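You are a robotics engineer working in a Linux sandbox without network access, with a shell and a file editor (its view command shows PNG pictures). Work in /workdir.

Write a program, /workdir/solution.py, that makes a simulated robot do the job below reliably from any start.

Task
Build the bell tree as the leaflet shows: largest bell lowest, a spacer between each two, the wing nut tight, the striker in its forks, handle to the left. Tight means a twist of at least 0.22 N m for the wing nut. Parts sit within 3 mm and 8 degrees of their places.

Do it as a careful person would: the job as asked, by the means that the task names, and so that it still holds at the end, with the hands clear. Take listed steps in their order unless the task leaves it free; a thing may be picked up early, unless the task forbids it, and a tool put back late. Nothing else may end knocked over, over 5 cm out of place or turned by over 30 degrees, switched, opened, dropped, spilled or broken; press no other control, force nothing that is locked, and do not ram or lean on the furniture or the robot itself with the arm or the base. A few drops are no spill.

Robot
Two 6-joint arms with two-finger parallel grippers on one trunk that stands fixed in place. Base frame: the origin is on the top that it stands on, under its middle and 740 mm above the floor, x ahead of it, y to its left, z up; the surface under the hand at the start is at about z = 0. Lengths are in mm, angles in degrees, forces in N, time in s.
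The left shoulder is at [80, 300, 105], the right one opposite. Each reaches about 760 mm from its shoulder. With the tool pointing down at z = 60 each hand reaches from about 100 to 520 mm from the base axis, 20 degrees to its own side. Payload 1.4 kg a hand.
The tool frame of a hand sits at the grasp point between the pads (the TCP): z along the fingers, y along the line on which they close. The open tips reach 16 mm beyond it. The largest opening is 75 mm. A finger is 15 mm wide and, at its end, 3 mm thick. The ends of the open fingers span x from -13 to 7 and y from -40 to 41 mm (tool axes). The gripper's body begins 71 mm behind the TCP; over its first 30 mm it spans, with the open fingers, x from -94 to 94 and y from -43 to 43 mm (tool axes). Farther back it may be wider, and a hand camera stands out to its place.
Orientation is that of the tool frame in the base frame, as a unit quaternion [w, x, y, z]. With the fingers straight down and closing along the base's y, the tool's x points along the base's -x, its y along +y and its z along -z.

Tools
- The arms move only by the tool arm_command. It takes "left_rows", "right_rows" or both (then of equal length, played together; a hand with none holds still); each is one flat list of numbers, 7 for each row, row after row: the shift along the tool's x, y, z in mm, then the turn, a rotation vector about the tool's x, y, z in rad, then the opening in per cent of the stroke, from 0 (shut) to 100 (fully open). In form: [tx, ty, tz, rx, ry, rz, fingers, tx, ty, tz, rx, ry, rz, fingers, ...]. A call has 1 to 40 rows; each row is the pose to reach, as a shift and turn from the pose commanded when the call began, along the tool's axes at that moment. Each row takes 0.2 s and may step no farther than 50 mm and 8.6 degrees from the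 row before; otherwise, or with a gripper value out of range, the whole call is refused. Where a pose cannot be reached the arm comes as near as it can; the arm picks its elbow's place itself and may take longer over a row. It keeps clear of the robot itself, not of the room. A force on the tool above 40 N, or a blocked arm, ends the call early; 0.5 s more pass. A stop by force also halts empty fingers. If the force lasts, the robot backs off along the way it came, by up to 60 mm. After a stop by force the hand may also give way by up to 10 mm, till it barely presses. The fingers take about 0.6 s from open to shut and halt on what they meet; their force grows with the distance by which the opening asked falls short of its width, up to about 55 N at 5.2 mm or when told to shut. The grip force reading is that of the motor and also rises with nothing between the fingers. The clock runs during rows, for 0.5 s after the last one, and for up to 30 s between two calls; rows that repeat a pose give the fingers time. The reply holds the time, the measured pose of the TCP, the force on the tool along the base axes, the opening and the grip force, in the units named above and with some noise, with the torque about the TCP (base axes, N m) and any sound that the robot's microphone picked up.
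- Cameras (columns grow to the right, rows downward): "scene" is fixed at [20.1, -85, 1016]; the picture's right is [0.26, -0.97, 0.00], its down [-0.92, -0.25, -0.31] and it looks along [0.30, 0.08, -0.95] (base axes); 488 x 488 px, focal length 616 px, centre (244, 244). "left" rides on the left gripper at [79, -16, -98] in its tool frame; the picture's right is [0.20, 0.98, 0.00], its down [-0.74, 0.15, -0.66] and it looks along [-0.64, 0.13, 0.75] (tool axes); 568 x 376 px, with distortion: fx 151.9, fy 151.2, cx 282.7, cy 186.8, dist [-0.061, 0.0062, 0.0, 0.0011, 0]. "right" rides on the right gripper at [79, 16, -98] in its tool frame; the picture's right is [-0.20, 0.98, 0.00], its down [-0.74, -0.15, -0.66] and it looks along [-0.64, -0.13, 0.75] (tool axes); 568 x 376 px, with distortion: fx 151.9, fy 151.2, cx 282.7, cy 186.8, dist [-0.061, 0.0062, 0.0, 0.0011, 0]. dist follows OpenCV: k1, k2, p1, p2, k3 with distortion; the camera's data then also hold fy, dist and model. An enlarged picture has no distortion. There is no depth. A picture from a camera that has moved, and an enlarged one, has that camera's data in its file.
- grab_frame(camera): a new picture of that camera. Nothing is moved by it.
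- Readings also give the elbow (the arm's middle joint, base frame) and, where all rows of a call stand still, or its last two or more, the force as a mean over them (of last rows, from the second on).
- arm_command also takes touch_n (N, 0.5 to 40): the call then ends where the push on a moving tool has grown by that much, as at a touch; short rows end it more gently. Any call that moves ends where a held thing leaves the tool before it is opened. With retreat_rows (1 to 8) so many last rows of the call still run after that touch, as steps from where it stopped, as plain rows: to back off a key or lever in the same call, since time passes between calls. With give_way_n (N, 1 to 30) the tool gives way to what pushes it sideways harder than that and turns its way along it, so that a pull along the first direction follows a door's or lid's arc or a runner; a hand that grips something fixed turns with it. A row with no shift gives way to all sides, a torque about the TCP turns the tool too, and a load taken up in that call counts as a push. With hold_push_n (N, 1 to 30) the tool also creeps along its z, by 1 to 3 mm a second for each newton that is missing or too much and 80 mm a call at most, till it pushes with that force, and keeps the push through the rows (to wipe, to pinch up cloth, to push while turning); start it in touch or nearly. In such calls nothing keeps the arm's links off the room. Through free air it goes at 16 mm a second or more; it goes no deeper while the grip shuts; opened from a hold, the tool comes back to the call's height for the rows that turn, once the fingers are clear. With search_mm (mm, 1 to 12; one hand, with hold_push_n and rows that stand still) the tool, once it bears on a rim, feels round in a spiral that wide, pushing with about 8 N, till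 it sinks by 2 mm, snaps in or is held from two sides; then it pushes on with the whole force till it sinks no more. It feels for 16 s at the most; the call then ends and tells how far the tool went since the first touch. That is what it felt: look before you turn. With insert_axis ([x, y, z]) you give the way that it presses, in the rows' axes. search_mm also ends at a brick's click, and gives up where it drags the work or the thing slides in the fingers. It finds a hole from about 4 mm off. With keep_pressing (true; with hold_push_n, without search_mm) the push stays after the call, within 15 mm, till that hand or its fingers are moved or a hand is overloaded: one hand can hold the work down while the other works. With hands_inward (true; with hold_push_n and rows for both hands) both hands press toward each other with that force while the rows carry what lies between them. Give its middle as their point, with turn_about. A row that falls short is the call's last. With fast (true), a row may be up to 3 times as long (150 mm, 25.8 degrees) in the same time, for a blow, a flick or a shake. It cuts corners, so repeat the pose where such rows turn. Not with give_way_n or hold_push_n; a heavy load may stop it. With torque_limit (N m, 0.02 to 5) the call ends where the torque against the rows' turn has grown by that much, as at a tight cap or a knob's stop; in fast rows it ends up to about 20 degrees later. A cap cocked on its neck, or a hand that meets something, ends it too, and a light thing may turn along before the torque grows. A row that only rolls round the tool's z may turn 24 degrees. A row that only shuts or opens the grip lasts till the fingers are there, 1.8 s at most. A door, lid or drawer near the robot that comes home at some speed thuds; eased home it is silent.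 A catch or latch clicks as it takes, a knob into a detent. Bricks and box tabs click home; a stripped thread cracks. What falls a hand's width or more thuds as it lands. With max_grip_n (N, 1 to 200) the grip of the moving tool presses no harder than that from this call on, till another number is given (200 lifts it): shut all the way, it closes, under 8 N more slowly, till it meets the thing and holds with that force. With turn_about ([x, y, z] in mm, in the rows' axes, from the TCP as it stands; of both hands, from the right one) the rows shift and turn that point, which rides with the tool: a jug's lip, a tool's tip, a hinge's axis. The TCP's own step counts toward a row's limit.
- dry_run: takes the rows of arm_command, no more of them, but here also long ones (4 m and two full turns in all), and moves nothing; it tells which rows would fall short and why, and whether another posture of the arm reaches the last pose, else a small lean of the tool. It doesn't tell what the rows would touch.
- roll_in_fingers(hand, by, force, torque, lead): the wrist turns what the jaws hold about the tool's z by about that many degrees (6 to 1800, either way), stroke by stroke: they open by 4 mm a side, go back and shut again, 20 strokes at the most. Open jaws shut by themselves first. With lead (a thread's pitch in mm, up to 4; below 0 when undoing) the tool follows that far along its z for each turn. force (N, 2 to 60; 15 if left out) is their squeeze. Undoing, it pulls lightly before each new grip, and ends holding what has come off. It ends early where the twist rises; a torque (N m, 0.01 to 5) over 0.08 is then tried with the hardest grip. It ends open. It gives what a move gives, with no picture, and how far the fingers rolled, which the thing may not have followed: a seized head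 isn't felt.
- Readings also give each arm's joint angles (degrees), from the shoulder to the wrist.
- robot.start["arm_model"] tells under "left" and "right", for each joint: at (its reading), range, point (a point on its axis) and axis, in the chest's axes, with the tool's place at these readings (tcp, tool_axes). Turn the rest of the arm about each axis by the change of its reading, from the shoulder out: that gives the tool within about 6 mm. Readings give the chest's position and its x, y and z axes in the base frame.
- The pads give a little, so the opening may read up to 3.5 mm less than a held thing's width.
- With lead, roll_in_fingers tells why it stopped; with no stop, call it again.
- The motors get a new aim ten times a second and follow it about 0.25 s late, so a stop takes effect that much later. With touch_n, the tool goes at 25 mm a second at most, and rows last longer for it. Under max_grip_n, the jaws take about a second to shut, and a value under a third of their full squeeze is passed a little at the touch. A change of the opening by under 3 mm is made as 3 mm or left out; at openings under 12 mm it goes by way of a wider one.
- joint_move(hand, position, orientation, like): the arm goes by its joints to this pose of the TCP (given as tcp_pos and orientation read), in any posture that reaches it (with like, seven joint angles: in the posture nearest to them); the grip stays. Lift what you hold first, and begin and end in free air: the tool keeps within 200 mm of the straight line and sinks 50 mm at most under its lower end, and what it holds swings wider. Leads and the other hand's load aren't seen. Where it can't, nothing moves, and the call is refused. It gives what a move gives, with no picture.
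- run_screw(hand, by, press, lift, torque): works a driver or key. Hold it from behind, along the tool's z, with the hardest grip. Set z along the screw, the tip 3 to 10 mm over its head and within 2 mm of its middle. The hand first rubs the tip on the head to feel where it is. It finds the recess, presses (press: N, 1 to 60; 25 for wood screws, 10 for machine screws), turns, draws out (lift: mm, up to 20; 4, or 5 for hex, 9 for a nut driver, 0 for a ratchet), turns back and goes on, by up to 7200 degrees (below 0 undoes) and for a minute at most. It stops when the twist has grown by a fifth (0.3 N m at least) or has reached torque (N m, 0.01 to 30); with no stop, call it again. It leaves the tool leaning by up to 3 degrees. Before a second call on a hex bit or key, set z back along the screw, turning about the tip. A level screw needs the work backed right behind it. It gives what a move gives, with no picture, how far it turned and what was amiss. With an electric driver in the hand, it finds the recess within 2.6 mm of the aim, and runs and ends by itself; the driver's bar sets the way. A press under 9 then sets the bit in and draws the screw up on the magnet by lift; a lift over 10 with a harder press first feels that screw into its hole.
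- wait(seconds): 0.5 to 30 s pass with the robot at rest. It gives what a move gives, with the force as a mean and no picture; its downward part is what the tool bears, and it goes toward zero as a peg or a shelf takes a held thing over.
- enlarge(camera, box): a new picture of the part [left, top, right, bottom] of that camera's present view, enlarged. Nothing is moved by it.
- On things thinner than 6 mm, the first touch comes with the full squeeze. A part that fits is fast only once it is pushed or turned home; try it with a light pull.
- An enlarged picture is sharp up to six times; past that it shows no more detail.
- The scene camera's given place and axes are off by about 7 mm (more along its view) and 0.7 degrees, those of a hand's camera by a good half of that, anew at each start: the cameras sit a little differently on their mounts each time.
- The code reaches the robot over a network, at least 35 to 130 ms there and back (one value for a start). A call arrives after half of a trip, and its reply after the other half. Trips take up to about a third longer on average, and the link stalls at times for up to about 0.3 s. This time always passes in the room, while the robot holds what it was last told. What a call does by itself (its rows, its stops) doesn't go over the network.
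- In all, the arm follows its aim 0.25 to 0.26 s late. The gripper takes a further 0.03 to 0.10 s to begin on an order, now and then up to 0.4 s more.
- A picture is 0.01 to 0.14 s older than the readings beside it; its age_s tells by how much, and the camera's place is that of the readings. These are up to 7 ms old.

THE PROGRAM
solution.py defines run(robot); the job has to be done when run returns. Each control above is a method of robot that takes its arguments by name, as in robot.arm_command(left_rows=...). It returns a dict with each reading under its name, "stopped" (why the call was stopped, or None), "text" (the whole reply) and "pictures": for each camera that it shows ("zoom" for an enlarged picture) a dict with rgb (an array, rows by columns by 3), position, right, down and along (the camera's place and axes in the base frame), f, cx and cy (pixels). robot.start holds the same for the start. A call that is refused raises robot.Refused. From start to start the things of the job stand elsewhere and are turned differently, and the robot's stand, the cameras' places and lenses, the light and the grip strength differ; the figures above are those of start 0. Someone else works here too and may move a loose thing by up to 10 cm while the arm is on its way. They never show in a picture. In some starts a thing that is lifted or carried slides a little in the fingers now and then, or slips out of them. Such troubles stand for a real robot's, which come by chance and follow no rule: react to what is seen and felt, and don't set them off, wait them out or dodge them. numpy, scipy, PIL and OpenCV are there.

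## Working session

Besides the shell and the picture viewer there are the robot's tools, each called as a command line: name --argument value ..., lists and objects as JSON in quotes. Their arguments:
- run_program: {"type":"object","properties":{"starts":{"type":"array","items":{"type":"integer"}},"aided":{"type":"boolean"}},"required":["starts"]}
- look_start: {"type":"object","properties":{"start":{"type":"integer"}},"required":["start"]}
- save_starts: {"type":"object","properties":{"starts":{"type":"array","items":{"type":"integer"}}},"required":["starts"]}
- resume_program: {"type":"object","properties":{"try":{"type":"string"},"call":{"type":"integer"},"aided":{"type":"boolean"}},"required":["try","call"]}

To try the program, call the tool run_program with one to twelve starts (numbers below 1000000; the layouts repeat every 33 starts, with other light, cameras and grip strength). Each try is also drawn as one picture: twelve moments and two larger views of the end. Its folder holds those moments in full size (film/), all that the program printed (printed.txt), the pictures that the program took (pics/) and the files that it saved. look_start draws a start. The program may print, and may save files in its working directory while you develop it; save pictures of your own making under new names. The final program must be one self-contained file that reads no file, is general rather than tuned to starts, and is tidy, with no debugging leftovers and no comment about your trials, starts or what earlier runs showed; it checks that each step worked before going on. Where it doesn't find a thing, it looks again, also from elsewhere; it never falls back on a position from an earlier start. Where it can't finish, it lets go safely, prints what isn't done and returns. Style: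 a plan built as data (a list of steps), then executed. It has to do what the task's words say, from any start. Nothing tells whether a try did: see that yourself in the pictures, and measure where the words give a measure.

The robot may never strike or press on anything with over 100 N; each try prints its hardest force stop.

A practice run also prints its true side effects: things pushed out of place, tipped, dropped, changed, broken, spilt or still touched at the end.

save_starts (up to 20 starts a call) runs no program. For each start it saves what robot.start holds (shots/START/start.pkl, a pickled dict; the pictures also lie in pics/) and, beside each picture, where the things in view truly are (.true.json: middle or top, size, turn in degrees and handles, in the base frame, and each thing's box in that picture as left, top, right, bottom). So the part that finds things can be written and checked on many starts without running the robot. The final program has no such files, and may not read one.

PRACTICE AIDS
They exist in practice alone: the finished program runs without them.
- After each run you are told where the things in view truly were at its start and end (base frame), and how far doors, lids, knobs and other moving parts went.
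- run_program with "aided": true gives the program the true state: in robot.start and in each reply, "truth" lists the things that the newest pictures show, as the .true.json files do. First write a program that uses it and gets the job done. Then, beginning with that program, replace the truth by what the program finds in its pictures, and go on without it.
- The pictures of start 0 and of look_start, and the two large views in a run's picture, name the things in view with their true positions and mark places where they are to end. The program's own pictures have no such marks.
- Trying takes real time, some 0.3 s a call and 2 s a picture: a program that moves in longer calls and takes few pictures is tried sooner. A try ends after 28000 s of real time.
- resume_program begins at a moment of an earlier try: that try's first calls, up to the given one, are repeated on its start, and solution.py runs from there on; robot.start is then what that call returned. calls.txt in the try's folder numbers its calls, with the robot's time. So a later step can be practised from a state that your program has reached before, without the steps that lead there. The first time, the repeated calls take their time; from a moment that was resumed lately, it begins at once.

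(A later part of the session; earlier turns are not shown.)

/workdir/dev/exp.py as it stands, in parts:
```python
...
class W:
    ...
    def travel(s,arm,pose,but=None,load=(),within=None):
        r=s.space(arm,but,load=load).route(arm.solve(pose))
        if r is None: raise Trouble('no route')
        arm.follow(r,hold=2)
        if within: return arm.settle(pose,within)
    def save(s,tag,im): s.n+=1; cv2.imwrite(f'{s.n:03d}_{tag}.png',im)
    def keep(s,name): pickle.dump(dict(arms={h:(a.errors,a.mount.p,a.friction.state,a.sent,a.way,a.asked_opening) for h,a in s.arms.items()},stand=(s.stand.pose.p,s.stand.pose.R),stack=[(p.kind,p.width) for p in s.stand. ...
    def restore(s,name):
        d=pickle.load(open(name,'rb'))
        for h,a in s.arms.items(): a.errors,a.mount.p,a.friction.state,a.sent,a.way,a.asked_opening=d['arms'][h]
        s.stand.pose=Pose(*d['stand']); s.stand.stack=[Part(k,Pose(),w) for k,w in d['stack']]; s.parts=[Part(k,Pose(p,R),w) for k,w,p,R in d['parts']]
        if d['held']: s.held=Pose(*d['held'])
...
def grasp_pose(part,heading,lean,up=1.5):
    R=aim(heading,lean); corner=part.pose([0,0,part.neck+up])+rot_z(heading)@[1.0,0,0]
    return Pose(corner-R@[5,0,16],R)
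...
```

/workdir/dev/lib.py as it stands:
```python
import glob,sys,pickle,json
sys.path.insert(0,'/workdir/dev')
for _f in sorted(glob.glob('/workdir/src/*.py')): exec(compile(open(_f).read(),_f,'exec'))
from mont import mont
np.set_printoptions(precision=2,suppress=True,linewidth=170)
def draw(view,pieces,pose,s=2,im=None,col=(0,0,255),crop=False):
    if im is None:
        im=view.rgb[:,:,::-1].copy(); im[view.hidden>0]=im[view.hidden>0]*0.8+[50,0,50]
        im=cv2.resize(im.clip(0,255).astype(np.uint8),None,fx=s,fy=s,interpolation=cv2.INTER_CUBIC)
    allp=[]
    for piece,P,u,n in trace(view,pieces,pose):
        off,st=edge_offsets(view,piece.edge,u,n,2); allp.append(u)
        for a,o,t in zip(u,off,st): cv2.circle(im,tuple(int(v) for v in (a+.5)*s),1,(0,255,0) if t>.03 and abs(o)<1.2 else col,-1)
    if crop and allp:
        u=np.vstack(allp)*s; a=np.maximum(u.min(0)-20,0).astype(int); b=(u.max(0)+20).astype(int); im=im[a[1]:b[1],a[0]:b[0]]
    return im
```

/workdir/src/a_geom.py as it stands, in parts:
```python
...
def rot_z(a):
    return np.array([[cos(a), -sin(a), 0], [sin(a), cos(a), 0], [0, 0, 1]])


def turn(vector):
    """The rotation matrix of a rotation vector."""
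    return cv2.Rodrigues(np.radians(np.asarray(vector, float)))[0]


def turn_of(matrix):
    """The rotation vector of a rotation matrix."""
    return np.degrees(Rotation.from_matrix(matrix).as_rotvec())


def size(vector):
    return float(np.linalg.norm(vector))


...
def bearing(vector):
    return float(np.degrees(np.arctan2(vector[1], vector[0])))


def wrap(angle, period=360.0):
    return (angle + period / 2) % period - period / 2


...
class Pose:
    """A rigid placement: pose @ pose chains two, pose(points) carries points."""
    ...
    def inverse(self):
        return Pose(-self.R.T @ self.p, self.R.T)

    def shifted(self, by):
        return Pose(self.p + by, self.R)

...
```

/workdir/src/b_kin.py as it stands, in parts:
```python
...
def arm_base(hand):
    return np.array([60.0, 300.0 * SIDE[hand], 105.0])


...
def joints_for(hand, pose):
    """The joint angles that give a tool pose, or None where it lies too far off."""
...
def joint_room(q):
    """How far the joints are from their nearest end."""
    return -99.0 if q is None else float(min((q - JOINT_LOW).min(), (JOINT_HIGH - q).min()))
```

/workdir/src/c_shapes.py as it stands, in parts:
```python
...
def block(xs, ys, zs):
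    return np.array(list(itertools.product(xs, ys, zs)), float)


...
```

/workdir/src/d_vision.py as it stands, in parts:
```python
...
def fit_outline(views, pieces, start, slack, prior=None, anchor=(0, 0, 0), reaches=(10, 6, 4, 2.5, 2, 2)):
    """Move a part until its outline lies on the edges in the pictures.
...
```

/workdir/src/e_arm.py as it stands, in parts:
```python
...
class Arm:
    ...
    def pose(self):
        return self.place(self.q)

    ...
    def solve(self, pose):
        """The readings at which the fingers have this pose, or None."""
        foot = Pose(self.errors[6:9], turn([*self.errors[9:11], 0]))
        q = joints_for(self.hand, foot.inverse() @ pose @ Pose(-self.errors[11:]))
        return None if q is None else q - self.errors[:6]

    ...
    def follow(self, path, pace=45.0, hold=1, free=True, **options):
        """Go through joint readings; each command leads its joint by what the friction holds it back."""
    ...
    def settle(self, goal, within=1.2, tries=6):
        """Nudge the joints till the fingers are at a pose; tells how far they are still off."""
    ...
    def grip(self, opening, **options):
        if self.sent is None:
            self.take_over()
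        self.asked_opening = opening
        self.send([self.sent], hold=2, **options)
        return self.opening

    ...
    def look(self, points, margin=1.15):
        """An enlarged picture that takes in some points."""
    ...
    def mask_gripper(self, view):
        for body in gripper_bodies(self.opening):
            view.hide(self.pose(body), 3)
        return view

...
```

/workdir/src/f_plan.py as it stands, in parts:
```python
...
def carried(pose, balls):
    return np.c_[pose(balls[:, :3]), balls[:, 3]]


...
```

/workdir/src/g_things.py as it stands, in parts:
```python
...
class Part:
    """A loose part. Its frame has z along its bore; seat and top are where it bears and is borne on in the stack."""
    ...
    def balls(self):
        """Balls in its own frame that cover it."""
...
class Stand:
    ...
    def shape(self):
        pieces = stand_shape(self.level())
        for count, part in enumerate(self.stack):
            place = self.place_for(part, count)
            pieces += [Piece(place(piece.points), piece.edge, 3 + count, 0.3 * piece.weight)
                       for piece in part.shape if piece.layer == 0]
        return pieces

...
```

View /workdir/start0/pics/000_scene.png

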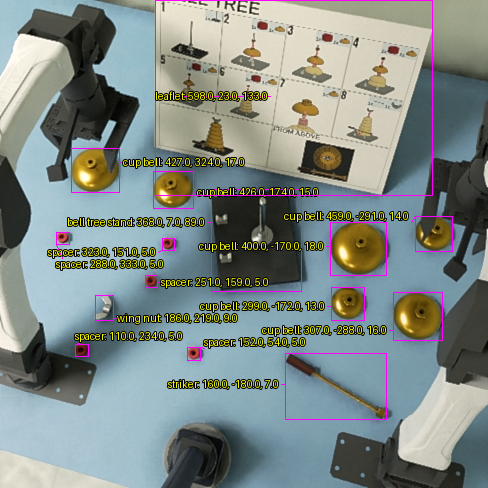

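```bash
cd /workdir; ls runs; cat runs/015_start6/printed.txt; tail -5 runs/015_start6/calls.txt; ls runs/015_start6; cat dev/p.sh; cat dev/mont.py; python3 -c "
import json
for t in json.load(open('shots/6/pics/000_scene.true.json'))['things']: print(t)"
```

```text
002_start1
004_start0
005_start2
006_start0
007_start0
008_start0
009_start0
010_start0
011_start0
012_start0
013_start0
014_start0
015_start6
tips True [ 85.07 -20.12 -98.88]
left [ 45. -12. 107.  58.  83. -13.] vis 1.00 d 303 sup 0.93 166 pred err [-2.5  -4.09 11.05] [-5.01  2.58  1.67] res 0.2
left [ 58. -31. 131.  39. 102.  22.] vis 1.00 d 282 sup 0.84 217 pred err [0.17 2.4  1.57] [-1.36 -1.01  0.48] res 1.7
left [ 21.  -7. 113.  57.  46. -63.] vis 1.00 d 294 sup 0.88 223 pred err [2.36 6.33 3.48] [-0.74  0.    0.52] res 1.9
left [ 70.   1. 105.  53. 124.  66.] vis 0.86 d 229 sup 0.95 229 pred err [1.48 1.6  0.63] [ 0.85  0.47 -0.13] res 2.2
left [58.  3. 96. 70. 91. 30.] vis 1.00 d 298 sup 0.96 249 pred err [ 1.78  1.34 -0.5 ] [0.16 0.42 0.19] res 2.5
[ 0.52 -0.13 -0.53  1.79  3.55 -3.79  4.93 -9.6  -4.6   1.06  0.44  1.3   0.95  0.93] [290.57  -8.06   0.  ] -17.364666890274922
seen [ 3.62 -2.65 -1.5 ] sup 0.86
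seen2 [-0.32 -2.05  0.22] sup 0.67
at [ 0.62  0.1  -0.32]
grip 15.8 56.9 [-0.2   0.39 -0.42]
held [ 0.49  1.81 -0.33] tilt [ 0.18 -1.96  2.06] sup 0.91 15.8
25 46.2 s arm_command
26 47.2 s arm_command
27 48.6 s arm_command
28 50.1 s arm_command
29 50.2 s enlarge
001_stand.png
002_stand.png
003_stand.png
004_stand.png
005_stand.png
006_part.png
007_part.png
008_held.png
calls.txt
film
film.png
pics
printed.txt
solution.py
state.pkl
#!/bin/bash
# print the latest run's output
d=$(ls -d /workdir/runs/* | tail -1); echo $d; cat $d/printed.txt
import sys,cv2,numpy as np
def mont(files,out,cols=3,scale=1.0,label=True):
    ims=[cv2.imread(f) if isinstance(f,str) else f for f in files]
    ims=[cv2.resize(i,None,fx=scale,fy=scale,interpolation=cv2.INTER_CUBIC if scale>1 else cv2.INTER_AREA) for i in ims]
    H=max(i.shape[0] for i in ims);W=max(i.shape[1] for i in ims)
    rows=(len(ims)+cols-1)//cols
    o=np.zeros((rows*H,cols*W,3),np.uint8)
    for k,i in enumerate(ims):
        o[k//cols*H:k//cols*H+i.shape[0],k%cols*W:k%cols*W+i.shape[1]]=i
        if label and isinstance(files[k],str): cv2.putText(o,files[k].split('/')[-1][:-4],(k%cols*W+3,k//cols*H+12),0,0.45,(0,0,255),1)
    cv2.imwrite(out,o)
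if __name__=='__main__':
    mont(sys.argv[4:],sys.argv[1],int(sys.argv[2]),float(sys.argv[3]))
{'name': 'bell tree stand', 'centre': [286.0, -2.0, 89.0], 'size': [170.0, 137.0, 178.0], 'yaw': -17.0, 'tilt': 0, 'foot_top_z': [0.0, 178.0], 'box': [235, 180, 340, 293]}
{'name': 'cup bell', 'centre': [442.0, -178.0, 18.0], 'size': [96.0, 96.0, 35.0], 'yaw': -105.0, 'tilt': 0, 'foot_top_z': [0.0, 35.0], 'box': [280, 143, 326, 178]}
{'name': 'spacer', 'centre': [190.0, 137.0, 5.0], 'size': [19.0, 19.0, 10.0], 'yaw': -89.0, 'tilt': 0, 'foot_top_z': [0.0, 10.0], 'box': [253, 316, 264, 329]}
{'name': 'cup bell', 'centre': [485.0, 315.0, 17.0], 'size': [88.0, 88.0, 33.0], 'yaw': -79.0, 'tilt': 0, 'foot_top_z': [0.0, 33.0], 'box': [53, 241, 103, 282]}
{'name': 'spacer', 'centre': [185.0, 199.0, 5.0], 'size': [19.0, 19.0, 10.0], 'yaw': -88.0, 'tilt': 0, 'foot_top_z': [0.0, 10.0], 'box': [225, 338, 237, 351]}
{'name': 'cup bell', 'centre': [322.0, -288.0, 16.0], 'size': [80.0, 80.0, 31.0], 'yaw': -90.0, 'tilt': 0, 'foot_top_z': [0.0, 31.0], 'box': [363, 156, 402, 186]}
{'name': 'spacer', 'centre': [113.0, 193.0, 5.0], 'size': [19.0, 19.0, 10.0], 'yaw': -78.0, 'tilt': 0, 'foot_top_z': [0.0, 10.0], 'box': [255, 367, 267, 381]}
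{'name': 'cup bell', 'centre': [406.0, 147.0, 15.0], 'size': [72.0, 72.0, 29.0], 'yaw': -99.0, 'tilt': 0, 'foot_top_z': [0.0, 29.0]}
{'name': 'spacer', 'centre': [254.0, 157.0, 5.0], 'size': [19.0, 19.0, 10.0], 'yaw': -90.0, 'tilt': 0, 'foot_top_z': [0.0, 10.0], 'box': [221, 296, 232, 309]}
{'name': 'cup bell', 'centre': [450.0, -329.0, 14.0], 'size': [64.0, 64.0, 27.0], 'yaw': -128.0, 'tilt': 0, 'foot_top_z': [0.0, 27.0], 'box': [338, 119, 368, 141]}
{'name': 'spacer', 'centre': [316.0, 237.0, 5.0], 'size': [19.0, 19.0, 10.0], 'yaw': 20.0, 'tilt': 0, 'foot_top_z': [0.0, 10.0]}
{'name': 'cup bell', 'centre': [317.0, -152.0, 13.0], 'size': [56.0, 56.0, 25.0], 'yaw': -64.0, 'tilt': 0, 'foot_top_z': [0.0, 25.0], 'box': [320, 190, 349, 213]}
{'name': 'striker', 'centre': [133.0, -115.0, 7.0], 'size': [175.0, 15.0, 17.0], 'yaw': -92.0, 'tilt': 30, 'foot_top_z': [-4.0, 18.0], 'box': [351, 245, 429, 297]}
{'name': 'wing nut', 'centre': [327.0, 170.0, 11.0], 'size': [42.0, 17.0, 21.0], 'yaw': -97.0, 'tilt': 0, 'foot_top_z': [0.0, 21.0], 'box': [201, 268, 206, 278]}
{'name': 'leaflet', 'centre': [615.0, -48.0, 133.0], 'size': [420.0, 193.0, 265.0], 'yaw': -91.0, 'tilt': 0, 'foot_top_z': [0.0, 265.0], 'box': [77, 0, 308, 210]}
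```

```bash
cd /workdir; cat > /tmp/t.py <<'E'
import sys; sys.path.insert(0,'dev')
from lib import *
for z in (175,185,195):
  print(z,[ (r,next((l for l in range(0,60) if joint_room(joints_for('left',Pose(arm_base('left')*[1,1,0]+[r,0,z],aim(0,l))))>0),None)) for r in range(200,500,30)])
for z in (175,185,195):
  print('rolled',z,[ (r,next((l for l in range(0,60) if joint_room(joints_for('left',Pose(arm_base('left')*[1,1,0]+[r,0,z],aim(0,l)@rot_z(110))))>0),None)) for r in range(200,500,30)])
print(joints_for('left',Pose(arm_base('left')*[1,1,0]+[330,0,185],aim(0,0))))
import pickle
d=pickle.load(open('shots/0/start.pkl','rb')); print(d['arm_model']['left'])
E
python3 /tmp/t.py; cp runs/015_start6/state.pkl dev/state6.pkl
```

```text
175 [(200, 0), (230, 0), (260, 0), (290, 1), (320, 3), (350, 6), (380, 9), (410, 12), (440, 16), (470, 21)]
185 [(200, 2), (230, 2), (260, 2), (290, 4), (320, 5), (350, 8), (380, 10), (410, 14), (440, 17), (470, 23)]
195 [(200, 5), (230, 5), (260, 5), (290, 6), (320, 7), (350, 10), (380, 12), (410, 15), (440, 19), (470, 24)]
rolled 175 [(200, 2), (230, 0), (260, 0), (290, 0), (320, 0), (350, 1), (380, 3), (410, 5), (440, 8), (470, 11)]
rolled 185 [(200, 5), (230, 3), (260, 2), (290, 2), (320, 2), (350, 3), (380, 5), (410, 7), (440, 9), (470, 12)]
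rolled 195 [(200, 8), (230, 5), (260, 4), (290, 4), (320, 4), (350, 5), (380, 6), (410, 8), (440, 11), (470, 14)]
[-0.   26.02 58.51 95.47 90.    0.  ]
{'at': [0.54, 24.72, 0.0, 76.97, 78.45, 89.34, 0.85], 'range': [[-148.0, 173.0], [-88.0, 118.0], [0.0, 0.0], [2.0, 175.0], [-88.0, 88.0], [2.0, 178.0], [-118.0, 118.0]], 'point': [[60.0, 300.0, -40.9], [80.0, 299.8, 0.0], [80.0, 299.8, 0.0], [190.4, 298.7, 239.8], [442.4, 296.4, 249.0], [481.8, 296.0, 174.9], [442.2, 296.0, 139.7]], 'axis': [[0.0, 0.0, -1.0], [0.0095, 1.0, 0.0], [0.0, 0.0, 0.0], [0.0095, 1.0, 0.0], [0.0095, 1.0, 0.0], [1.0, -0.0095, -0.0023], [0.0024, 0.0114, 0.9999]], 'slides': [False, False, False, False, False, False, False], 'tcp': [397.9, 294.2, 8.8], 'tool_axes': [[-1.0, -0.0054, 0.0025], [-0.0055, 0.9999, -0.0114], [-0.0024, -0.0114, -0.9999]]}
```

```bash
cd /workdir; cat >> dev/exp.py <<'E'
def truth(arm,name,box=[100,100,400,400]):
    return [(t['centre'],t['tilt'],t['yaw'],t['foot_top_z']) for t in (arm.robot.enlarge(camera='scene',box=box).get('truth') or []) if name in t['name']]
def say(arm,tag=''):
    r=arm.reply; print(tag,'F',r[arm.hand+'_ft_force'],'M',r[arm.hand+'_moment'],'op',arm.opening,r['stopped'],[l for l in r['text'].split('\n') if 'sound' in l.lower() or 'hear' in l.lower()])
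E
cat > solution.py <<'E'
import sys; sys.path.insert(0,'/workdir/dev')
from exp import *
def run(robot):
    w=W(robot,6); w.restore('/workdir/dev/state6.pkl'); arm=w.arms['left']; held=w.held
    part=Part('nut',Pose()); T=w.stand.pose; load=carried(held,part.balls())
    out=bearing(T(ROD)-arm_base('left')); print('out',out,size((T(ROD)-arm_base('left'))[:2]))
    def at(z,heading): return Pose(T(ROD+Z*z),rot_z(heading))@Pose(R=rot_z(-bearing((held.inverse().R)[:,2])))@held.inverse()
    h=out+50
    w.travel(arm,at(ROD_TOP+25,h),load=load,within=3)
    S=w.stand.shape(); v=arm.mask_gripper(arm.look(T(np.vstack([S[0].points[::20],ROD+Z*178])),1.1))
    z=arm.mask_gripper(arm.look(np.vstack([T(ROD+Z*150),(arm.pose@held)(part.points)]),1.1))
    f=fit_outline([z],part.shape,arm.pose@held,(2,2,2,3,3,3),anchor=(0,0,part.top-5),reaches=(8,4,2.5,2,2)); h2=arm.pose.inverse()@f.pose
    print('held change',h2([0,0,part.top-5])-held([0,0,part.top-5]),turn_of(h2.R@held.R.T),'sup %.2f'%f.support); held=h2; im=draw(z,part.shape,f.pose,2)
    g=fit_outline([v,z],S,T,[4,4,3,.6,.6,.6],anchor=(0,0,90),reaches=(14,8,5,3,2,2))
    print('stand',g.pose(ROD+Z*178)-T(ROD+Z*178),turn_of(g.pose.R@T.R.T),'sup %.2f'%g.support)
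    w.save('rod',draw(z,S,g.pose,2,im)); T=g.pose
    arm.go(at(ROD_TOP+5,h),within=1.0); print('above',arm.pose(TIP)-at(ROD_TOP+5,h)(TIP)); say(arm); print(truth(arm,'nut'),truth(arm,'stand'))
    for zz in (ROD_TOP-1,ROD_TOP-4,ROD_TOP-8):
        arm.go(at(zz,h),pace=8,free=False); print(zz,(arm.pose@held).p-T(ROD),truth(arm,'nut')); say(arm)
    w.save('down',draw(arm.look((arm.pose@held)(part.points),1.5),[],T,1))
    w.held=held; w.stand.pose=T; w.keep('state.pkl')
    for k in range(1,5):
        arm.follow([arm.solve(at(ROD_TOP-8,h-25*k+d)) for d in (20,15,10,5,0)],free=False); print(-25*k,(arm.pose@held).p-T(ROD),(arm.pose@held).yaw,truth(arm,'nut')); say(arm)
    w.save('turned',draw(arm.look((arm.pose@held)(part.points),1.5),[],T,1))
    arm.grip(30); say(arm); print(truth(arm,'nut'))
    arm.go(arm.pose.shifted(Z*30)); print(truth(arm,'nut'))
    w.save('free',draw(arm.look(T(ROD+Z*185)+block((-25,25),(-25,25),(-20,20)),1.),[],T,1))
    w.keep('state2.pkl')
E
```

```text
(no output)
```

resume_program --try "015_start6" --call 29 --aided true

```text
start 6: the program ran to its end; ended at 76 s after 30 calls; force stops 0; side effects: none; picture: runs/016_start6/film.png
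truly, at the start (base frame, mm): bell tree stand middle [286.0, -2.0, 89.0], turned -17.0 degrees; cup bell middle [442.0, -178.0, 18.0], turned -105.0 degrees; spacer middle [190.0, 137.0, 5.0], turned -89.0 degrees; cup bell middle [485.0, 315.0, 17.0], turned -79.0 degrees; spacer middle [185.0, 199.0, 5.0], turned -88.0 degrees; cup bell middle [322.0, -288.0, 16.0], turned -90.0 degrees; spacer middle [113.0, 193.0, 5.0], turned -78.0 degrees; cup bell middle [406.0, 147.0, 15.0], turned -99.0 degrees; spacer middle [254.0, 157.0, 5.0], turned -90.0 degrees; cup bell middle [450.0, -329.0, 14.0], turned -128.0 degrees; spacer middle [316.0, 237.0, 5.0], turned 20.0 degrees; cup bell middle [317.0, -152.0, 13.0], turned -64.0 degrees; striker middle [133.0, -115.0, 7.0], turned -92.0 degrees; wing nut middle [327.0, 170.0, 11.0], turned -97.0 degrees; leaflet middle [615.0, -48.0, 133.0], turned -91.0 degrees
truly, at the end (base frame, mm): bell tree stand middle [286.0, -2.0, 89.0], turned -17.0 degrees; cup bell middle [442.0, -178.0, 18.0], turned -105.0 degrees; spacer middle [190.0, 137.0, 5.0], turned -89.0 degrees; cup bell middle [485.0, 315.0, 17.0], turned -79.0 degrees; cup bell middle [322.0, -288.0, 16.0], turned -90.0 degrees; spacer middle [113.0, 193.0, 5.0], turned -78.0 degrees; cup bell middle [406.0, 147.0, 15.0], turned -99.0 degrees; cup bell middle [450.0, -329.0, 14.0], turned -128.0 degrees; spacer middle [316.0, 237.0, 5.0], turned 20.0 degrees; cup bell middle [317.0, -152.0, 13.0], turned -64.0 degrees; striker middle [133.0, -115.0, 7.0], turned -92.0 degrees; wing nut middle [290.0, 11.0, 184.0], turned -96.0 degrees; leaflet middle [615.0, -48.0, 133.0], turned -91.0 degrees
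out -51.52351705364374 377.0474379463932
held change [ 0.01 -0.06  0.15] [-1.72  0.04  0.2 ] sup 0.88
stand [ 0.5   2.04 -0.65] [0.51 0.25 0.1 ] sup 0.91
above [ 0.42  0.18 -0.51]
 F [-0.4, -0.7, -2.7] M [-0.05, 0.09, -0.07] op 15.8 None []
[([290.0, 11.0, 194.0], 4, 5.0, [183.0, 205.0])] [([286.0, -2.0, 89.0], 0, -17.0, [0.0, 178.0])]
177.0 [  1.4   -1.11 179.62] [([290.0, 11.0, 191.0], 4, 4.0, [180.0, 202.0])]
 F [1.2, -3.2, 1.3] M [0.03, 0.0, 0.06] op 15.8 None []
174.0 [ -0.74  -2.1  174.22] [([290.0, 11.0, 186.0], 4, 4.0, [174.0, 197.0])]
 F [0.9, -1.8, 1.5] M [0.06, -0.01, -0.02] op 15.8 None []
170.0 [  1.07  -0.76 173.32] [([290.0, 12.0, 185.0], 5, 4.0, [174.0, 196.0])]
 F [1.7, -2.3, 3.3] M [0.05, 0.03, -0.03] op 15.8 None []
-25 [  1.51  -1.24 173.46] -15.427117557389867 [([290.0, 12.0, 185.0], 4, -21.0, [173.0, 196.0])]
 F [0.8, -2.0, 2.6] M [0.06, 0.02, 0.05] op 15.8 None []
-50 [  1.75  -2.2  173.53] -40.33173664461348 [([290.0, 12.0, 185.0], 4, -46.0, [173.0, 196.0])]
 F [1.2, -2.5, 2.6] M [0.03, 0.04, 0.02] op 15.8 None []
-75 [  1.83  -2.6  172.24] -65.21483320727356 [([290.0, 12.0, 185.0], 3, -70.0, [173.0, 196.0])]
 F [-2.2, 0.3, -2.2] M [-0.03, -0.05, 0.02] op 15.8 None []
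-100 [  1.49  -3.21 172.  ] -90.58411183753998 [([290.0, 12.0, 184.0], 3, -96.0, [173.0, 196.0])]
 F [-2.9, 0.3, -3.2] M [-0.03, -0.04, 0.06] op 15.8 None []
 F [-3.0, 0.7, -2.8] M [0.02, -0.02, 0.0] op 29.8 None []
[([290.0, 11.0, 184.0], 0, -96.0, [173.0, 194.0])]
[([290.0, 11.0, 184.0], 0, -96.0, [173.0, 194.0])]
```

```bash
cd /workdir; cp runs/016_start6/state2.pkl dev/state6b.pkl; python3 dev/mont.py /tmp/m.png 2 0.8 runs/016_start6/00[1-4]_*.png; tail -3 runs/016_start6/calls.txt
```

```text
57 75.9 s arm_command
58 75.9 s enlarge
59 76.0 s enlarge
```

View /tmp/m.png

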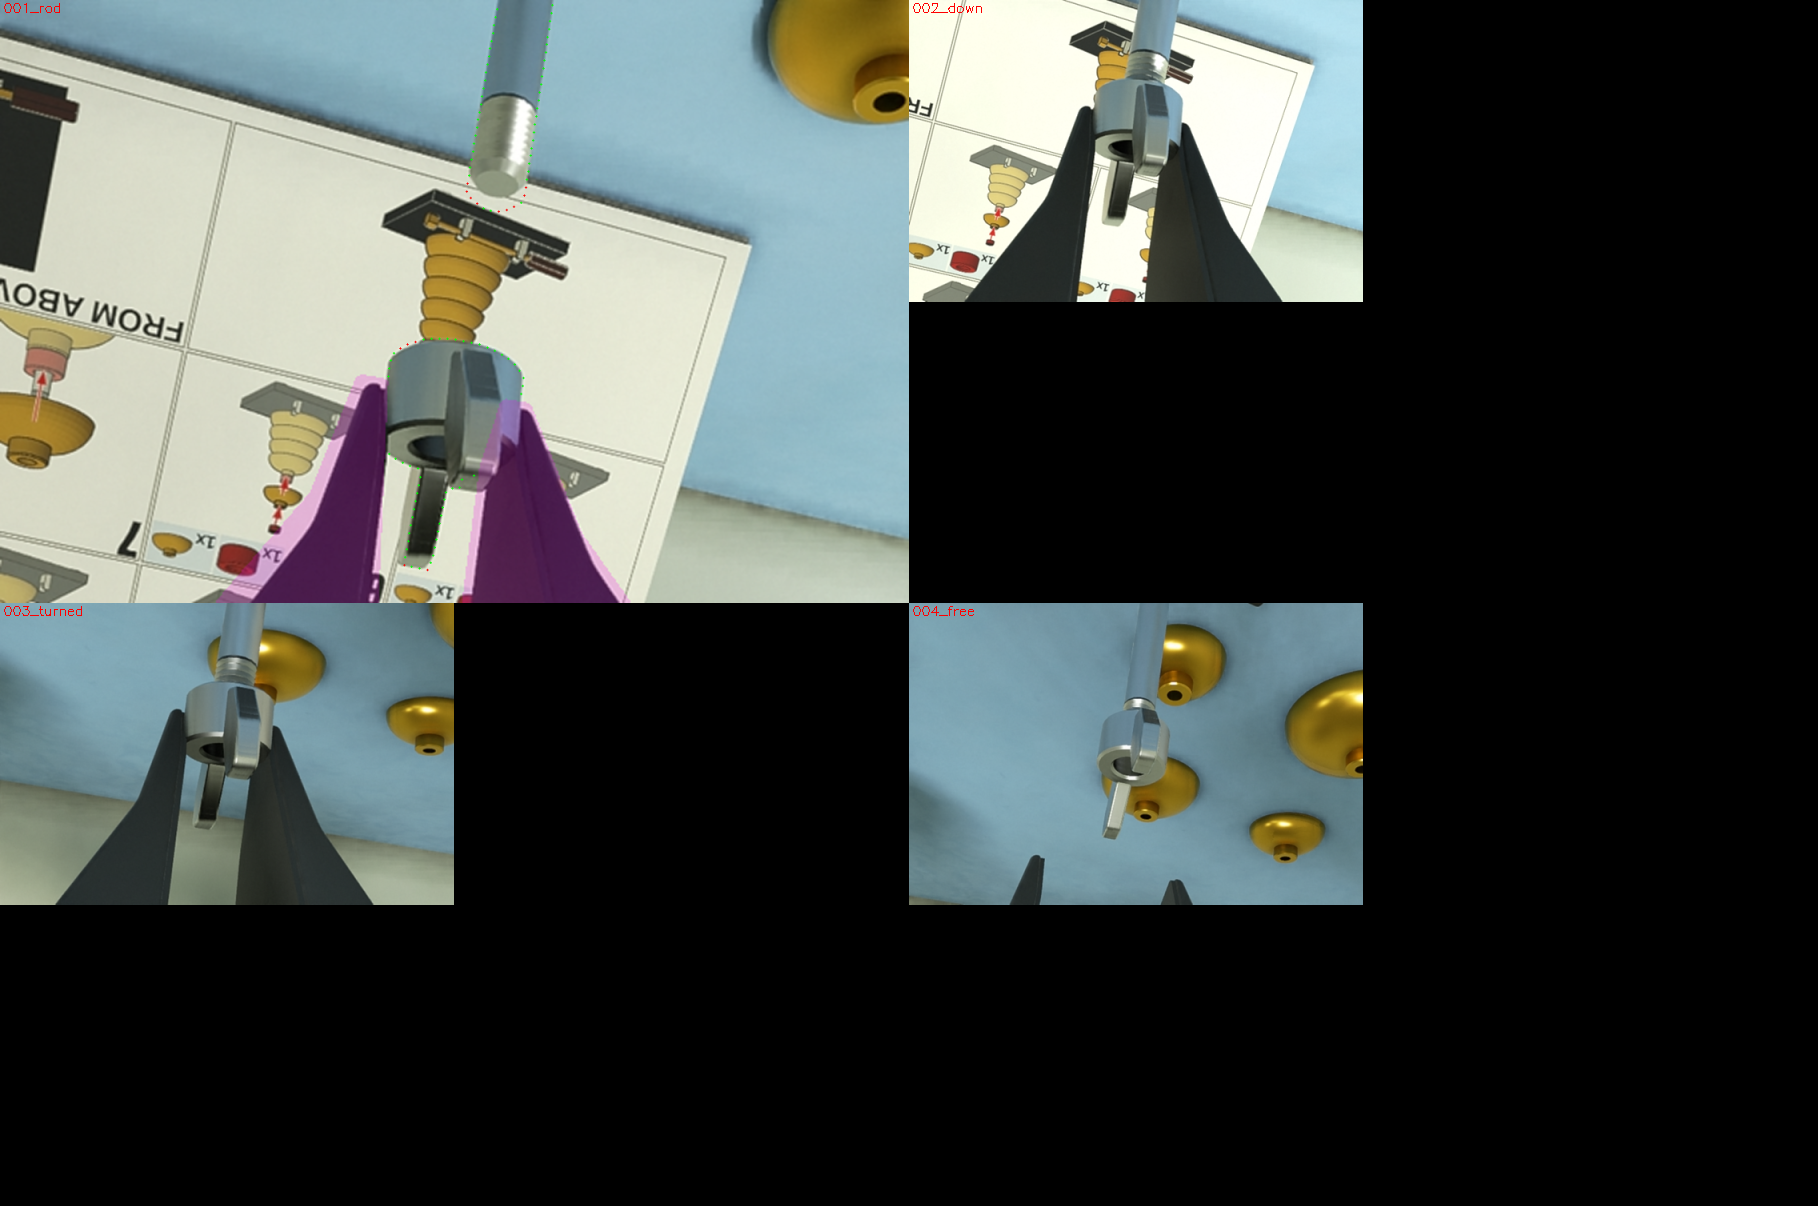

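```bash
cd /workdir; cat > solution.py <<'E'
import sys; sys.path.insert(0,'/workdir/dev')
from exp import *
def run(robot):
    w=W(robot,6); w.restore('/workdir/dev/state6b.pkl'); arm=w.arms['left']
    T=w.stand.pose; out=bearing(T(ROD)-arm_base('left'))
    nut=Part('nut',Pose(T(ROD+Z*173),rot_z(-96)))
    R=aim(out,22)
    def at(a,r,z): return Pose(T(ROD)+rot_z(a)@[r,0,0]+Z*z-R@TIP,R)
    def look(tag):
        v=arm.mask_gripper(arm.look(T(ROD+Z*180)+block((-25,25),(-25,25),(-25,20)),1.))
        w.save(tag,draw(v,nut.shape,nut.pose,1))
    arm.go(at(0,15,215)); arm.grip(0); arm.settle(at(0,15,215)); look('a')
    a=0; z=173+14
    arm.go(at(a,15,z),within=1.2); look('b')
    for k in range(8):
        arm.follow([arm.solve(at(a-d,15,z)) for d in range(15,91,15)],free=False); a-=90
        print(a,(arm.pose(TIP)-at(a,15,z)(TIP)),truth(arm,'nut')); say(arm); look('c')
    z-=2.5
    for k in range(8):
        arm.follow([arm.solve(at(a-d,15,z-d/360*1.25)) for d in range(20,361,20)],free=False,touch_n=6); z-=1.25
        print(a,z,(arm.pose(TIP)-at(a,15,z)(TIP)),truth(arm,'nut'),truth(arm,'stand'),arm.reply['t']); say(arm)
        if arm.reply['stopped']: break
    look('d')
    w.keep('state2.pkl')
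E
```

```text
(no output)
```

resume_program --try "016_start6" --call 59 --aided true

```text
start 6: the program ran to its end; ended at 107 s after 35 calls; force stops 0; side effects: bt nut is still touched; picture: runs/017_start6/film.png
truly, at the start (base frame, mm): bell tree stand middle [286.0, -2.0, 89.0], turned -17.0 degrees; cup bell middle [442.0, -178.0, 18.0], turned -105.0 degrees; spacer middle [190.0, 137.0, 5.0], turned -89.0 degrees; cup bell middle [485.0, 315.0, 17.0], turned -79.0 degrees; spacer middle [185.0, 199.0, 5.0], turned -88.0 degrees; cup bell middle [322.0, -288.0, 16.0], turned -90.0 degrees; spacer middle [113.0, 193.0, 5.0], turned -78.0 degrees; cup bell middle [406.0, 147.0, 15.0], turned -99.0 degrees; spacer middle [254.0, 157.0, 5.0], turned -90.0 degrees; cup bell middle [450.0, -329.0, 14.0], turned -128.0 degrees; spacer middle [316.0, 237.0, 5.0], turned 20.0 degrees; cup bell middle [317.0, -152.0, 13.0], turned -64.0 degrees; striker middle [133.0, -115.0, 7.0], turned -92.0 degrees; wing nut middle [327.0, 170.0, 11.0], turned -97.0 degrees; leaflet middle [615.0, -48.0, 133.0], turned -91.0 degrees
truly, at the end (base frame, mm): bell tree stand middle [286.0, -2.0, 89.0], turned -17.0 degrees; cup bell middle [442.0, -178.0, 18.0], turned -105.0 degrees; spacer middle [190.0, 137.0, 5.0], turned -89.0 degrees; cup bell middle [485.0, 315.0, 17.0], turned -79.0 degrees; spacer middle [185.0, 199.0, 5.0], turned -88.0 degrees; cup bell middle [322.0, -288.0, 16.0], turned -90.0 degrees; spacer middle [113.0, 193.0, 5.0], turned -78.0 degrees; cup bell middle [406.0, 147.0, 15.0], turned -99.0 degrees; spacer middle [254.0, 157.0, 5.0], turned -90.0 degrees; cup bell middle [450.0, -329.0, 14.0], turned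 -128.0 degrees; spacer middle [316.0, 237.0, 5.0], turned 20.0 degrees; cup bell middle [317.0, -152.0, 13.0], turned -64.0 degrees; striker middle [133.0, -115.0, 7.0], turned -92.0 degrees; wing nut middle [290.0, 11.0, 183.0], turned -109.0 degrees; leaflet middle [615.0, -48.0, 133.0], turned -91.0 degrees
-90 [1.63 2.   1.22] [([290.0, 11.0, 184.0], 0, -96.0, [173.0, 194.0])]
 F [3.2, -1.8, 3.0] M [0.03, 0.01, -0.04] op 0.0 None []
-180 [0.92 0.18 1.9 ] [([290.0, 11.0, 184.0], 0, -96.0, [173.0, 194.0])]
 F [1.5, -2.4, 1.9] M [0.06, 0.01, 0.05] op 0.0 None []
-270 [-5.32  0.51 -0.87] [([290.0, 11.0, 184.0], 0, -96.0, [173.0, 194.0])]
 F [-3.2, 2.3, -3.2] M [-0.04, -0.02, 0.03] op 0.0 None []
-360 [-13.98   4.49  -1.06] [([290.0, 11.0, 184.0], 0, -100.0, [173.0, 194.0])]
 F [-4.5, 1.9, -2.0] M [0.02, 0.07, -0.03] op 0.0 None []
-450 [1.74 1.16 2.05] [([290.0, 11.0, 184.0], 0, -100.0, [173.0, 194.0])]
 F [3.5, -2.6, 2.6] M [0.06, 0.01, -0.02] op 0.0 None []
-540 [-0.18 -0.47  0.82] [([290.0, 11.0, 184.0], 0, -100.0, [173.0, 194.0])]
 F [1.8, -2.2, 2.3] M [0.01, -0.01, 0.0] op 0.0 None []
-630 [-4.64  0.59 -0.35] [([290.0, 11.0, 184.0], 0, -100.0, [173.0, 194.0])]
 F [-4.1, 3.2, -2.6] M [-0.06, -0.04, 0.03] op 0.0 None []
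-720 [-14.73   6.35  -1.85] [([290.0, 11.0, 183.0], 0, -107.0, [173.0, 194.0])]
 F [-4.5, 2.3, -2.5] M [0.07, -0.09, -0.04] op 0.0 None []
-720 183.25 [-15.03 -11.58   4.69] [([290.0, 11.0, 183.0], 0, -109.0, [173.0, 194.0])] [([286.0, -2.0, 89.0], 0, -17.0, [0.0, 178.0])] 106.3
 F [-1.3, 3.2, -2.6] M [0.0, 0.04, 0.0] op 0.0 stopped in row 10 (left hand): the force on the tool changed by as much as was asked; the commanded pose now lies on the row's line, as far along as the tool got []
```

```bash
cd /workdir; python3 dev/mont.py /tmp/m.png 4 0.7 runs/017_start6/0*_?.png; tail -3 runs/017_start6/calls.txt
```

```text
92 106.4 s enlarge
93 106.5 s enlarge
94 106.5 s enlarge
```

View /tmp/m.png

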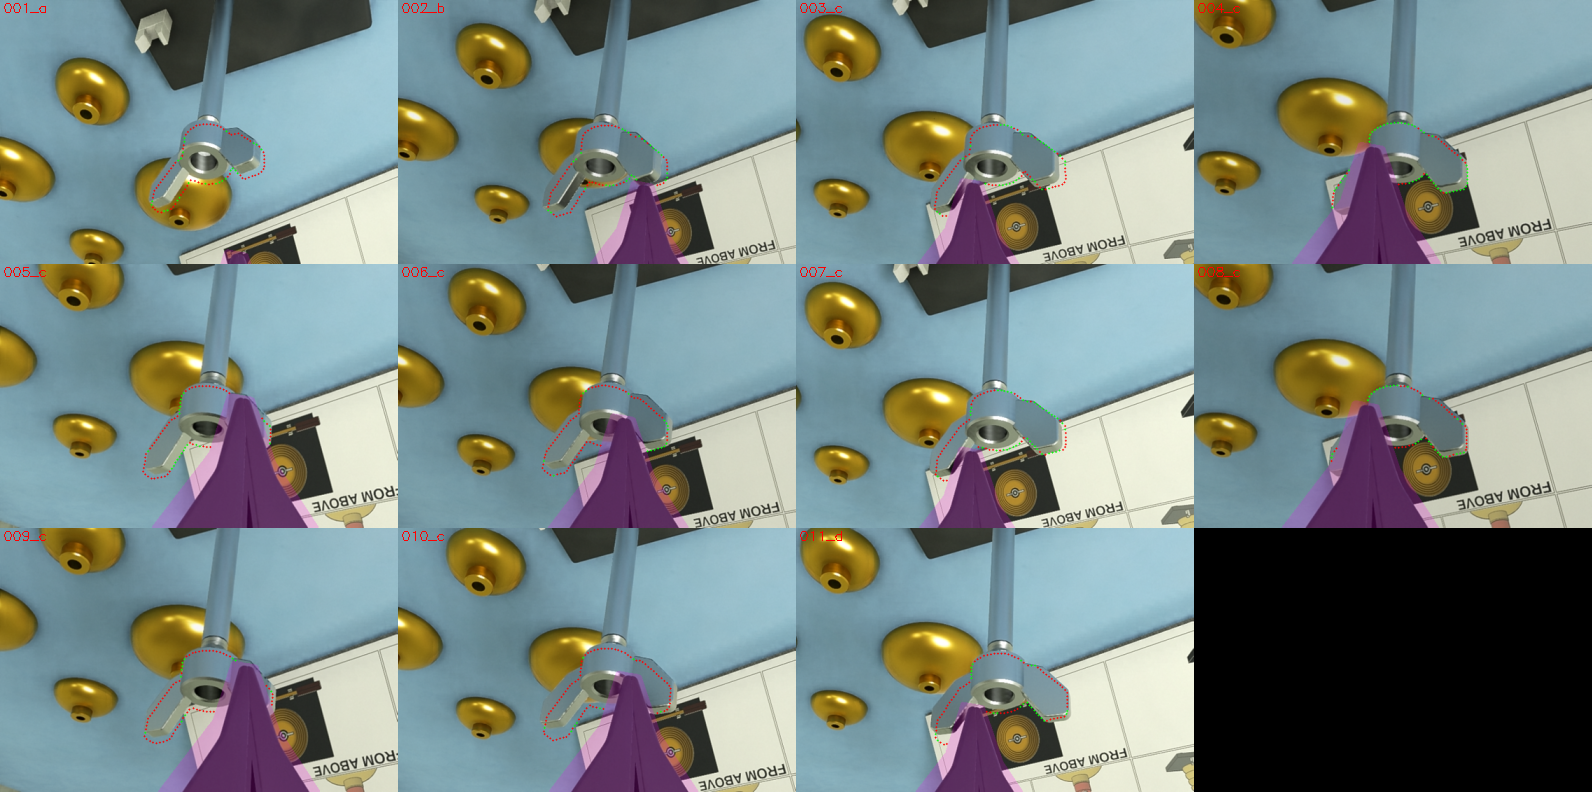

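```bash
cd /workdir
cat > solution.py <<'E'
import sys; sys.path.insert(0,'/workdir/dev')
from exp import *
def run(robot):
    w=W(robot,6); w.restore('/workdir/dev/state6b.pkl'); arm=w.arms['left']
    T=w.stand.pose; out=bearing(T(ROD)-arm_base('left'))
    nut=Part('nut',Pose(T(ROD+Z*173),rot_z(-96)))
    def look(tag):
        v=arm.mask_gripper(arm.look(nut.pose(block((-25,25),(-25,25),(-15,25))),1.))
        f=fit_outline([v],nut.shape,nut.pose,(3,3,3,1,1,10),anchor=(0,0,8),reaches=(12,8,5,3,2,2))
        w.save(tag,draw(v,nut.shape,f.pose,1)); print('  seen',f.pose.p-nut.pose.p,wrap(f.pose.yaw-nut.pose.yaw),'sup %.2f'%f.support)
        return f
    def at(h,up): return grasp_pose(nut,h,30,up)
    arm.grip(56); f=look('a'); nut.pose=Pose(f.pose.p,rot_z(f.pose.yaw))
    arm.go(at(out-45,4))
    h=out-45
    for k in range(28):
        a=out+45+wrap(nut.pose.yaw-out-45,90); up=3 if abs(wrap(a-nut.pose.yaw,180))<45 else 9
        arm.follow([arm.solve(at(x,up)) for x in np.linspace(h,a,10)[1:]])
        e=arm.pose(TIP)-at(a,up)(TIP)
        if k%4==0: look('b')
        arm.grip(0); y0=arm.pose.yaw; m0=arm.reply['left_moment']
        h=out-45
        arm.follow([arm.solve(at(x,up)) for x in np.linspace(a,h,13)[1:]],free=False,torque_limit=0.3)
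        turned=wrap(arm.pose.yaw-y0); nut.pose=Pose(nut.pose.p+Z*turned/360*1.25,rot_z(nut.pose.yaw+turned))
        print(k,'a %.0f'%(a-out),'e',e,'turned %.1f'%turned,'est %.1f %.1f'%(nut.pose.yaw,nut.pose.p[2]),truth(arm,'nut'),arm.reply['t'],m0); say(arm)
        if arm.reply['stopped']: print(truth(arm,'stand')); break
        arm.grip(56)
    w.keep('state2.pkl')
E
```

```text
(no output)
```

resume_program --try "016_start6" --call 59 --aided true

```text
start 6: the program ran to its end; ended at 457 s after 151 calls; force stops 0; side effects: bt nut is still touched; picture: runs/018_start6/film.png
truly, at the start (base frame, mm): bell tree stand middle [286.0, -2.0, 89.0], turned -17.0 degrees; cup bell middle [442.0, -178.0, 18.0], turned -105.0 degrees; spacer middle [190.0, 137.0, 5.0], turned -89.0 degrees; cup bell middle [485.0, 315.0, 17.0], turned -79.0 degrees; spacer middle [185.0, 199.0, 5.0], turned -88.0 degrees; cup bell middle [322.0, -288.0, 16.0], turned -90.0 degrees; spacer middle [113.0, 193.0, 5.0], turned -78.0 degrees; cup bell middle [406.0, 147.0, 15.0], turned -99.0 degrees; spacer middle [254.0, 157.0, 5.0], turned -90.0 degrees; cup bell middle [450.0, -329.0, 14.0], turned -128.0 degrees; spacer middle [316.0, 237.0, 5.0], turned 20.0 degrees; cup bell middle [317.0, -152.0, 13.0], turned -64.0 degrees; striker middle [133.0, -115.0, 7.0], turned -92.0 degrees; wing nut middle [327.0, 170.0, 11.0], turned -97.0 degrees; leaflet middle [615.0, -48.0, 133.0], turned -91.0 degrees
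truly, at the end (base frame, mm): bell tree stand middle [286.0, -2.0, 89.0], turned -17.0 degrees; cup bell middle [442.0, -178.0, 18.0], turned -105.0 degrees; spacer middle [190.0, 137.0, 5.0], turned -89.0 degrees; cup bell middle [485.0, 315.0, 17.0], turned -79.0 degrees; cup bell middle [322.0, -288.0, 16.0], turned -90.0 degrees; spacer middle [113.0, 193.0, 5.0], turned -78.0 degrees; cup bell middle [406.0, 147.0, 15.0], turned -99.0 degrees; cup bell middle [450.0, -329.0, 14.0], turned -128.0 degrees; spacer middle [316.0, 237.0, 5.0], turned 20.0 degrees; cup bell middle [317.0, -152.0, 13.0], turned -64.0 degrees; striker middle [133.0, -115.0, 7.0], turned -92.0 degrees; wing nut middle [290.0, 11.0, 176.0], turned -96.0 degrees; leaflet middle [615.0, -48.0, 133.0], turned -91.0 degrees
0, 85.0, [169.0, 190.0])] 311.7 [-0.04, -0.02, -0.05]
 F [-2.6, 0.4, -0.3] M [0.11, 0.09, 0.07] op 2.8 None []
17 a 45 e [-0.55  0.15 -0.81] turned -88.9 est 84.5 165.0 [([290.0, 11.0, 179.0], 0, -4.0, [168.0, 189.0])] 324.3 [-0.11, -0.12, -0.02]
 F [-1.2, 0.6, 0.3] M [-0.01, 0.34, 0.03] op 41.0 None []
18 a 46 e [-0.38  0.17 -0.11] turned -92.0 est -7.5 164.7 [([290.0, 11.0, 179.0], 0, -96.0, [168.0, 189.0])] 338.1 [0.03, -0.02, -0.09]
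 F [-3.3, 0.3, -0.4] M [0.14, -0.01, 0.06] op 2.8 None []
19 a 44 e [ 0.46 -0.38 -0.25] turned -87.8 est -95.3 164.4 [([290.0, 11.0, 178.0], 0, 175.0, [168.0, 189.0])] 351.4 [-0.09, 0.03, -0.07]
 F [-2.5, 1.0, 0.5] M [0.14, 0.21, 0.07] op 41.0 None []
  seen [-2.6   1.39  1.52] -3.5565943159051017 sup 0.37
20 a 46 e [-0.17  0.14  0.63] turned -92.4 est 172.3 164.0 [([290.0, 11.0, 178.0], 0, 84.0, [167.0, 188.0])] 365.8 [0.06, 0.0, -0.04]
 F [-2.5, 0.2, 0.6] M [0.15, 0.01, 0.06] op 2.8 None []
21 a 44 e [-0.52  0.15 -0.01] turned -87.4 est 85.0 163.7 [([290.0, 11.0, 178.0], 0, -4.0, [167.0, 188.0])] 378.4 [-0.07, 0.01, -0.06]
 F [-1.7, 1.5, 0.4] M [0.05, 0.41, 0.07] op 41.0 None []
22 a 46 e [-0.04  0.25  0.71] turned -91.7 est -6.7 163.4 [([290.0, 11.0, 177.0], 0, -96.0, [167.0, 188.0])] 393.6 [0.04, -0.01, 0.01]
 F [-3.2, -0.4, -0.9] M [0.13, 0.06, 0.08] op 2.8 None []
23 a 44 e [ 0.64 -0.61 -0.03] turned -88.6 est -95.3 163.1 [([290.0, 11.0, 177.0], 0, 175.0, [166.0, 187.0])] 406.2 [-0.14, 0.02, -0.05]
 F [-1.8, 0.4, -0.2] M [0.14, 0.35, 0.07] op 41.0 None []
  seen [-4.23  1.15  2.3 ] 2.9312653601715795 sup 0.38
24 a 46 e [ 0.12  0.16 -0.72] turned -92.2 est 172.4 162.8 [([290.0, 11.0, 177.0], 0, 83.0, [166.0, 187.0])] 420.5 [0.01, -0.06, -0.1]
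 F [-3.3, 0.1, -3.4] M [-0.02, 0.03, 0.04] op 2.8 None []
25 a 44 e [-0.1  -0.59  1.13] turned -87.9 est 84.5 162.5 [([290.0, 11.0, 176.0], 0, -6.0, [166.0, 187.0])] 432.9 [-0.07, -0.02, -0.01]
 F [-1.8, 0.1, 0.0] M [0.16, 0.37, 0.05] op 41.0 None []
26 a 46 e [0.65 0.49 0.86] turned -89.9 est -5.4 162.2 [([290.0, 11.0, 176.0], 0, -93.0, [166.0, 187.0])] 448.3 [0.03, -0.07, -0.1]
 F [-2.4, -1.2, 0.1] M [0.14, 0.19, 0.34] op 2.8 None []
27 a 46 e [-0.42 -0.13  0.13] turned -4.7 est -10.0 162.2 [([290.0, 11.0, 176.0], 0, -96.0, [166.0, 187.0])] 457.3 [-0.07, -0.01, -0.09]
 F [-1.6, 2.8, -0.8] M [-0.06, -0.15, -0.36] op 41.0 stopped in row 5 (left hand): the torque grew by the amount asked; the commanded pose is now the measured one []
[([286.0, -2.0, 89.0], 0, -17.0, [0.0, 178.0])]
```

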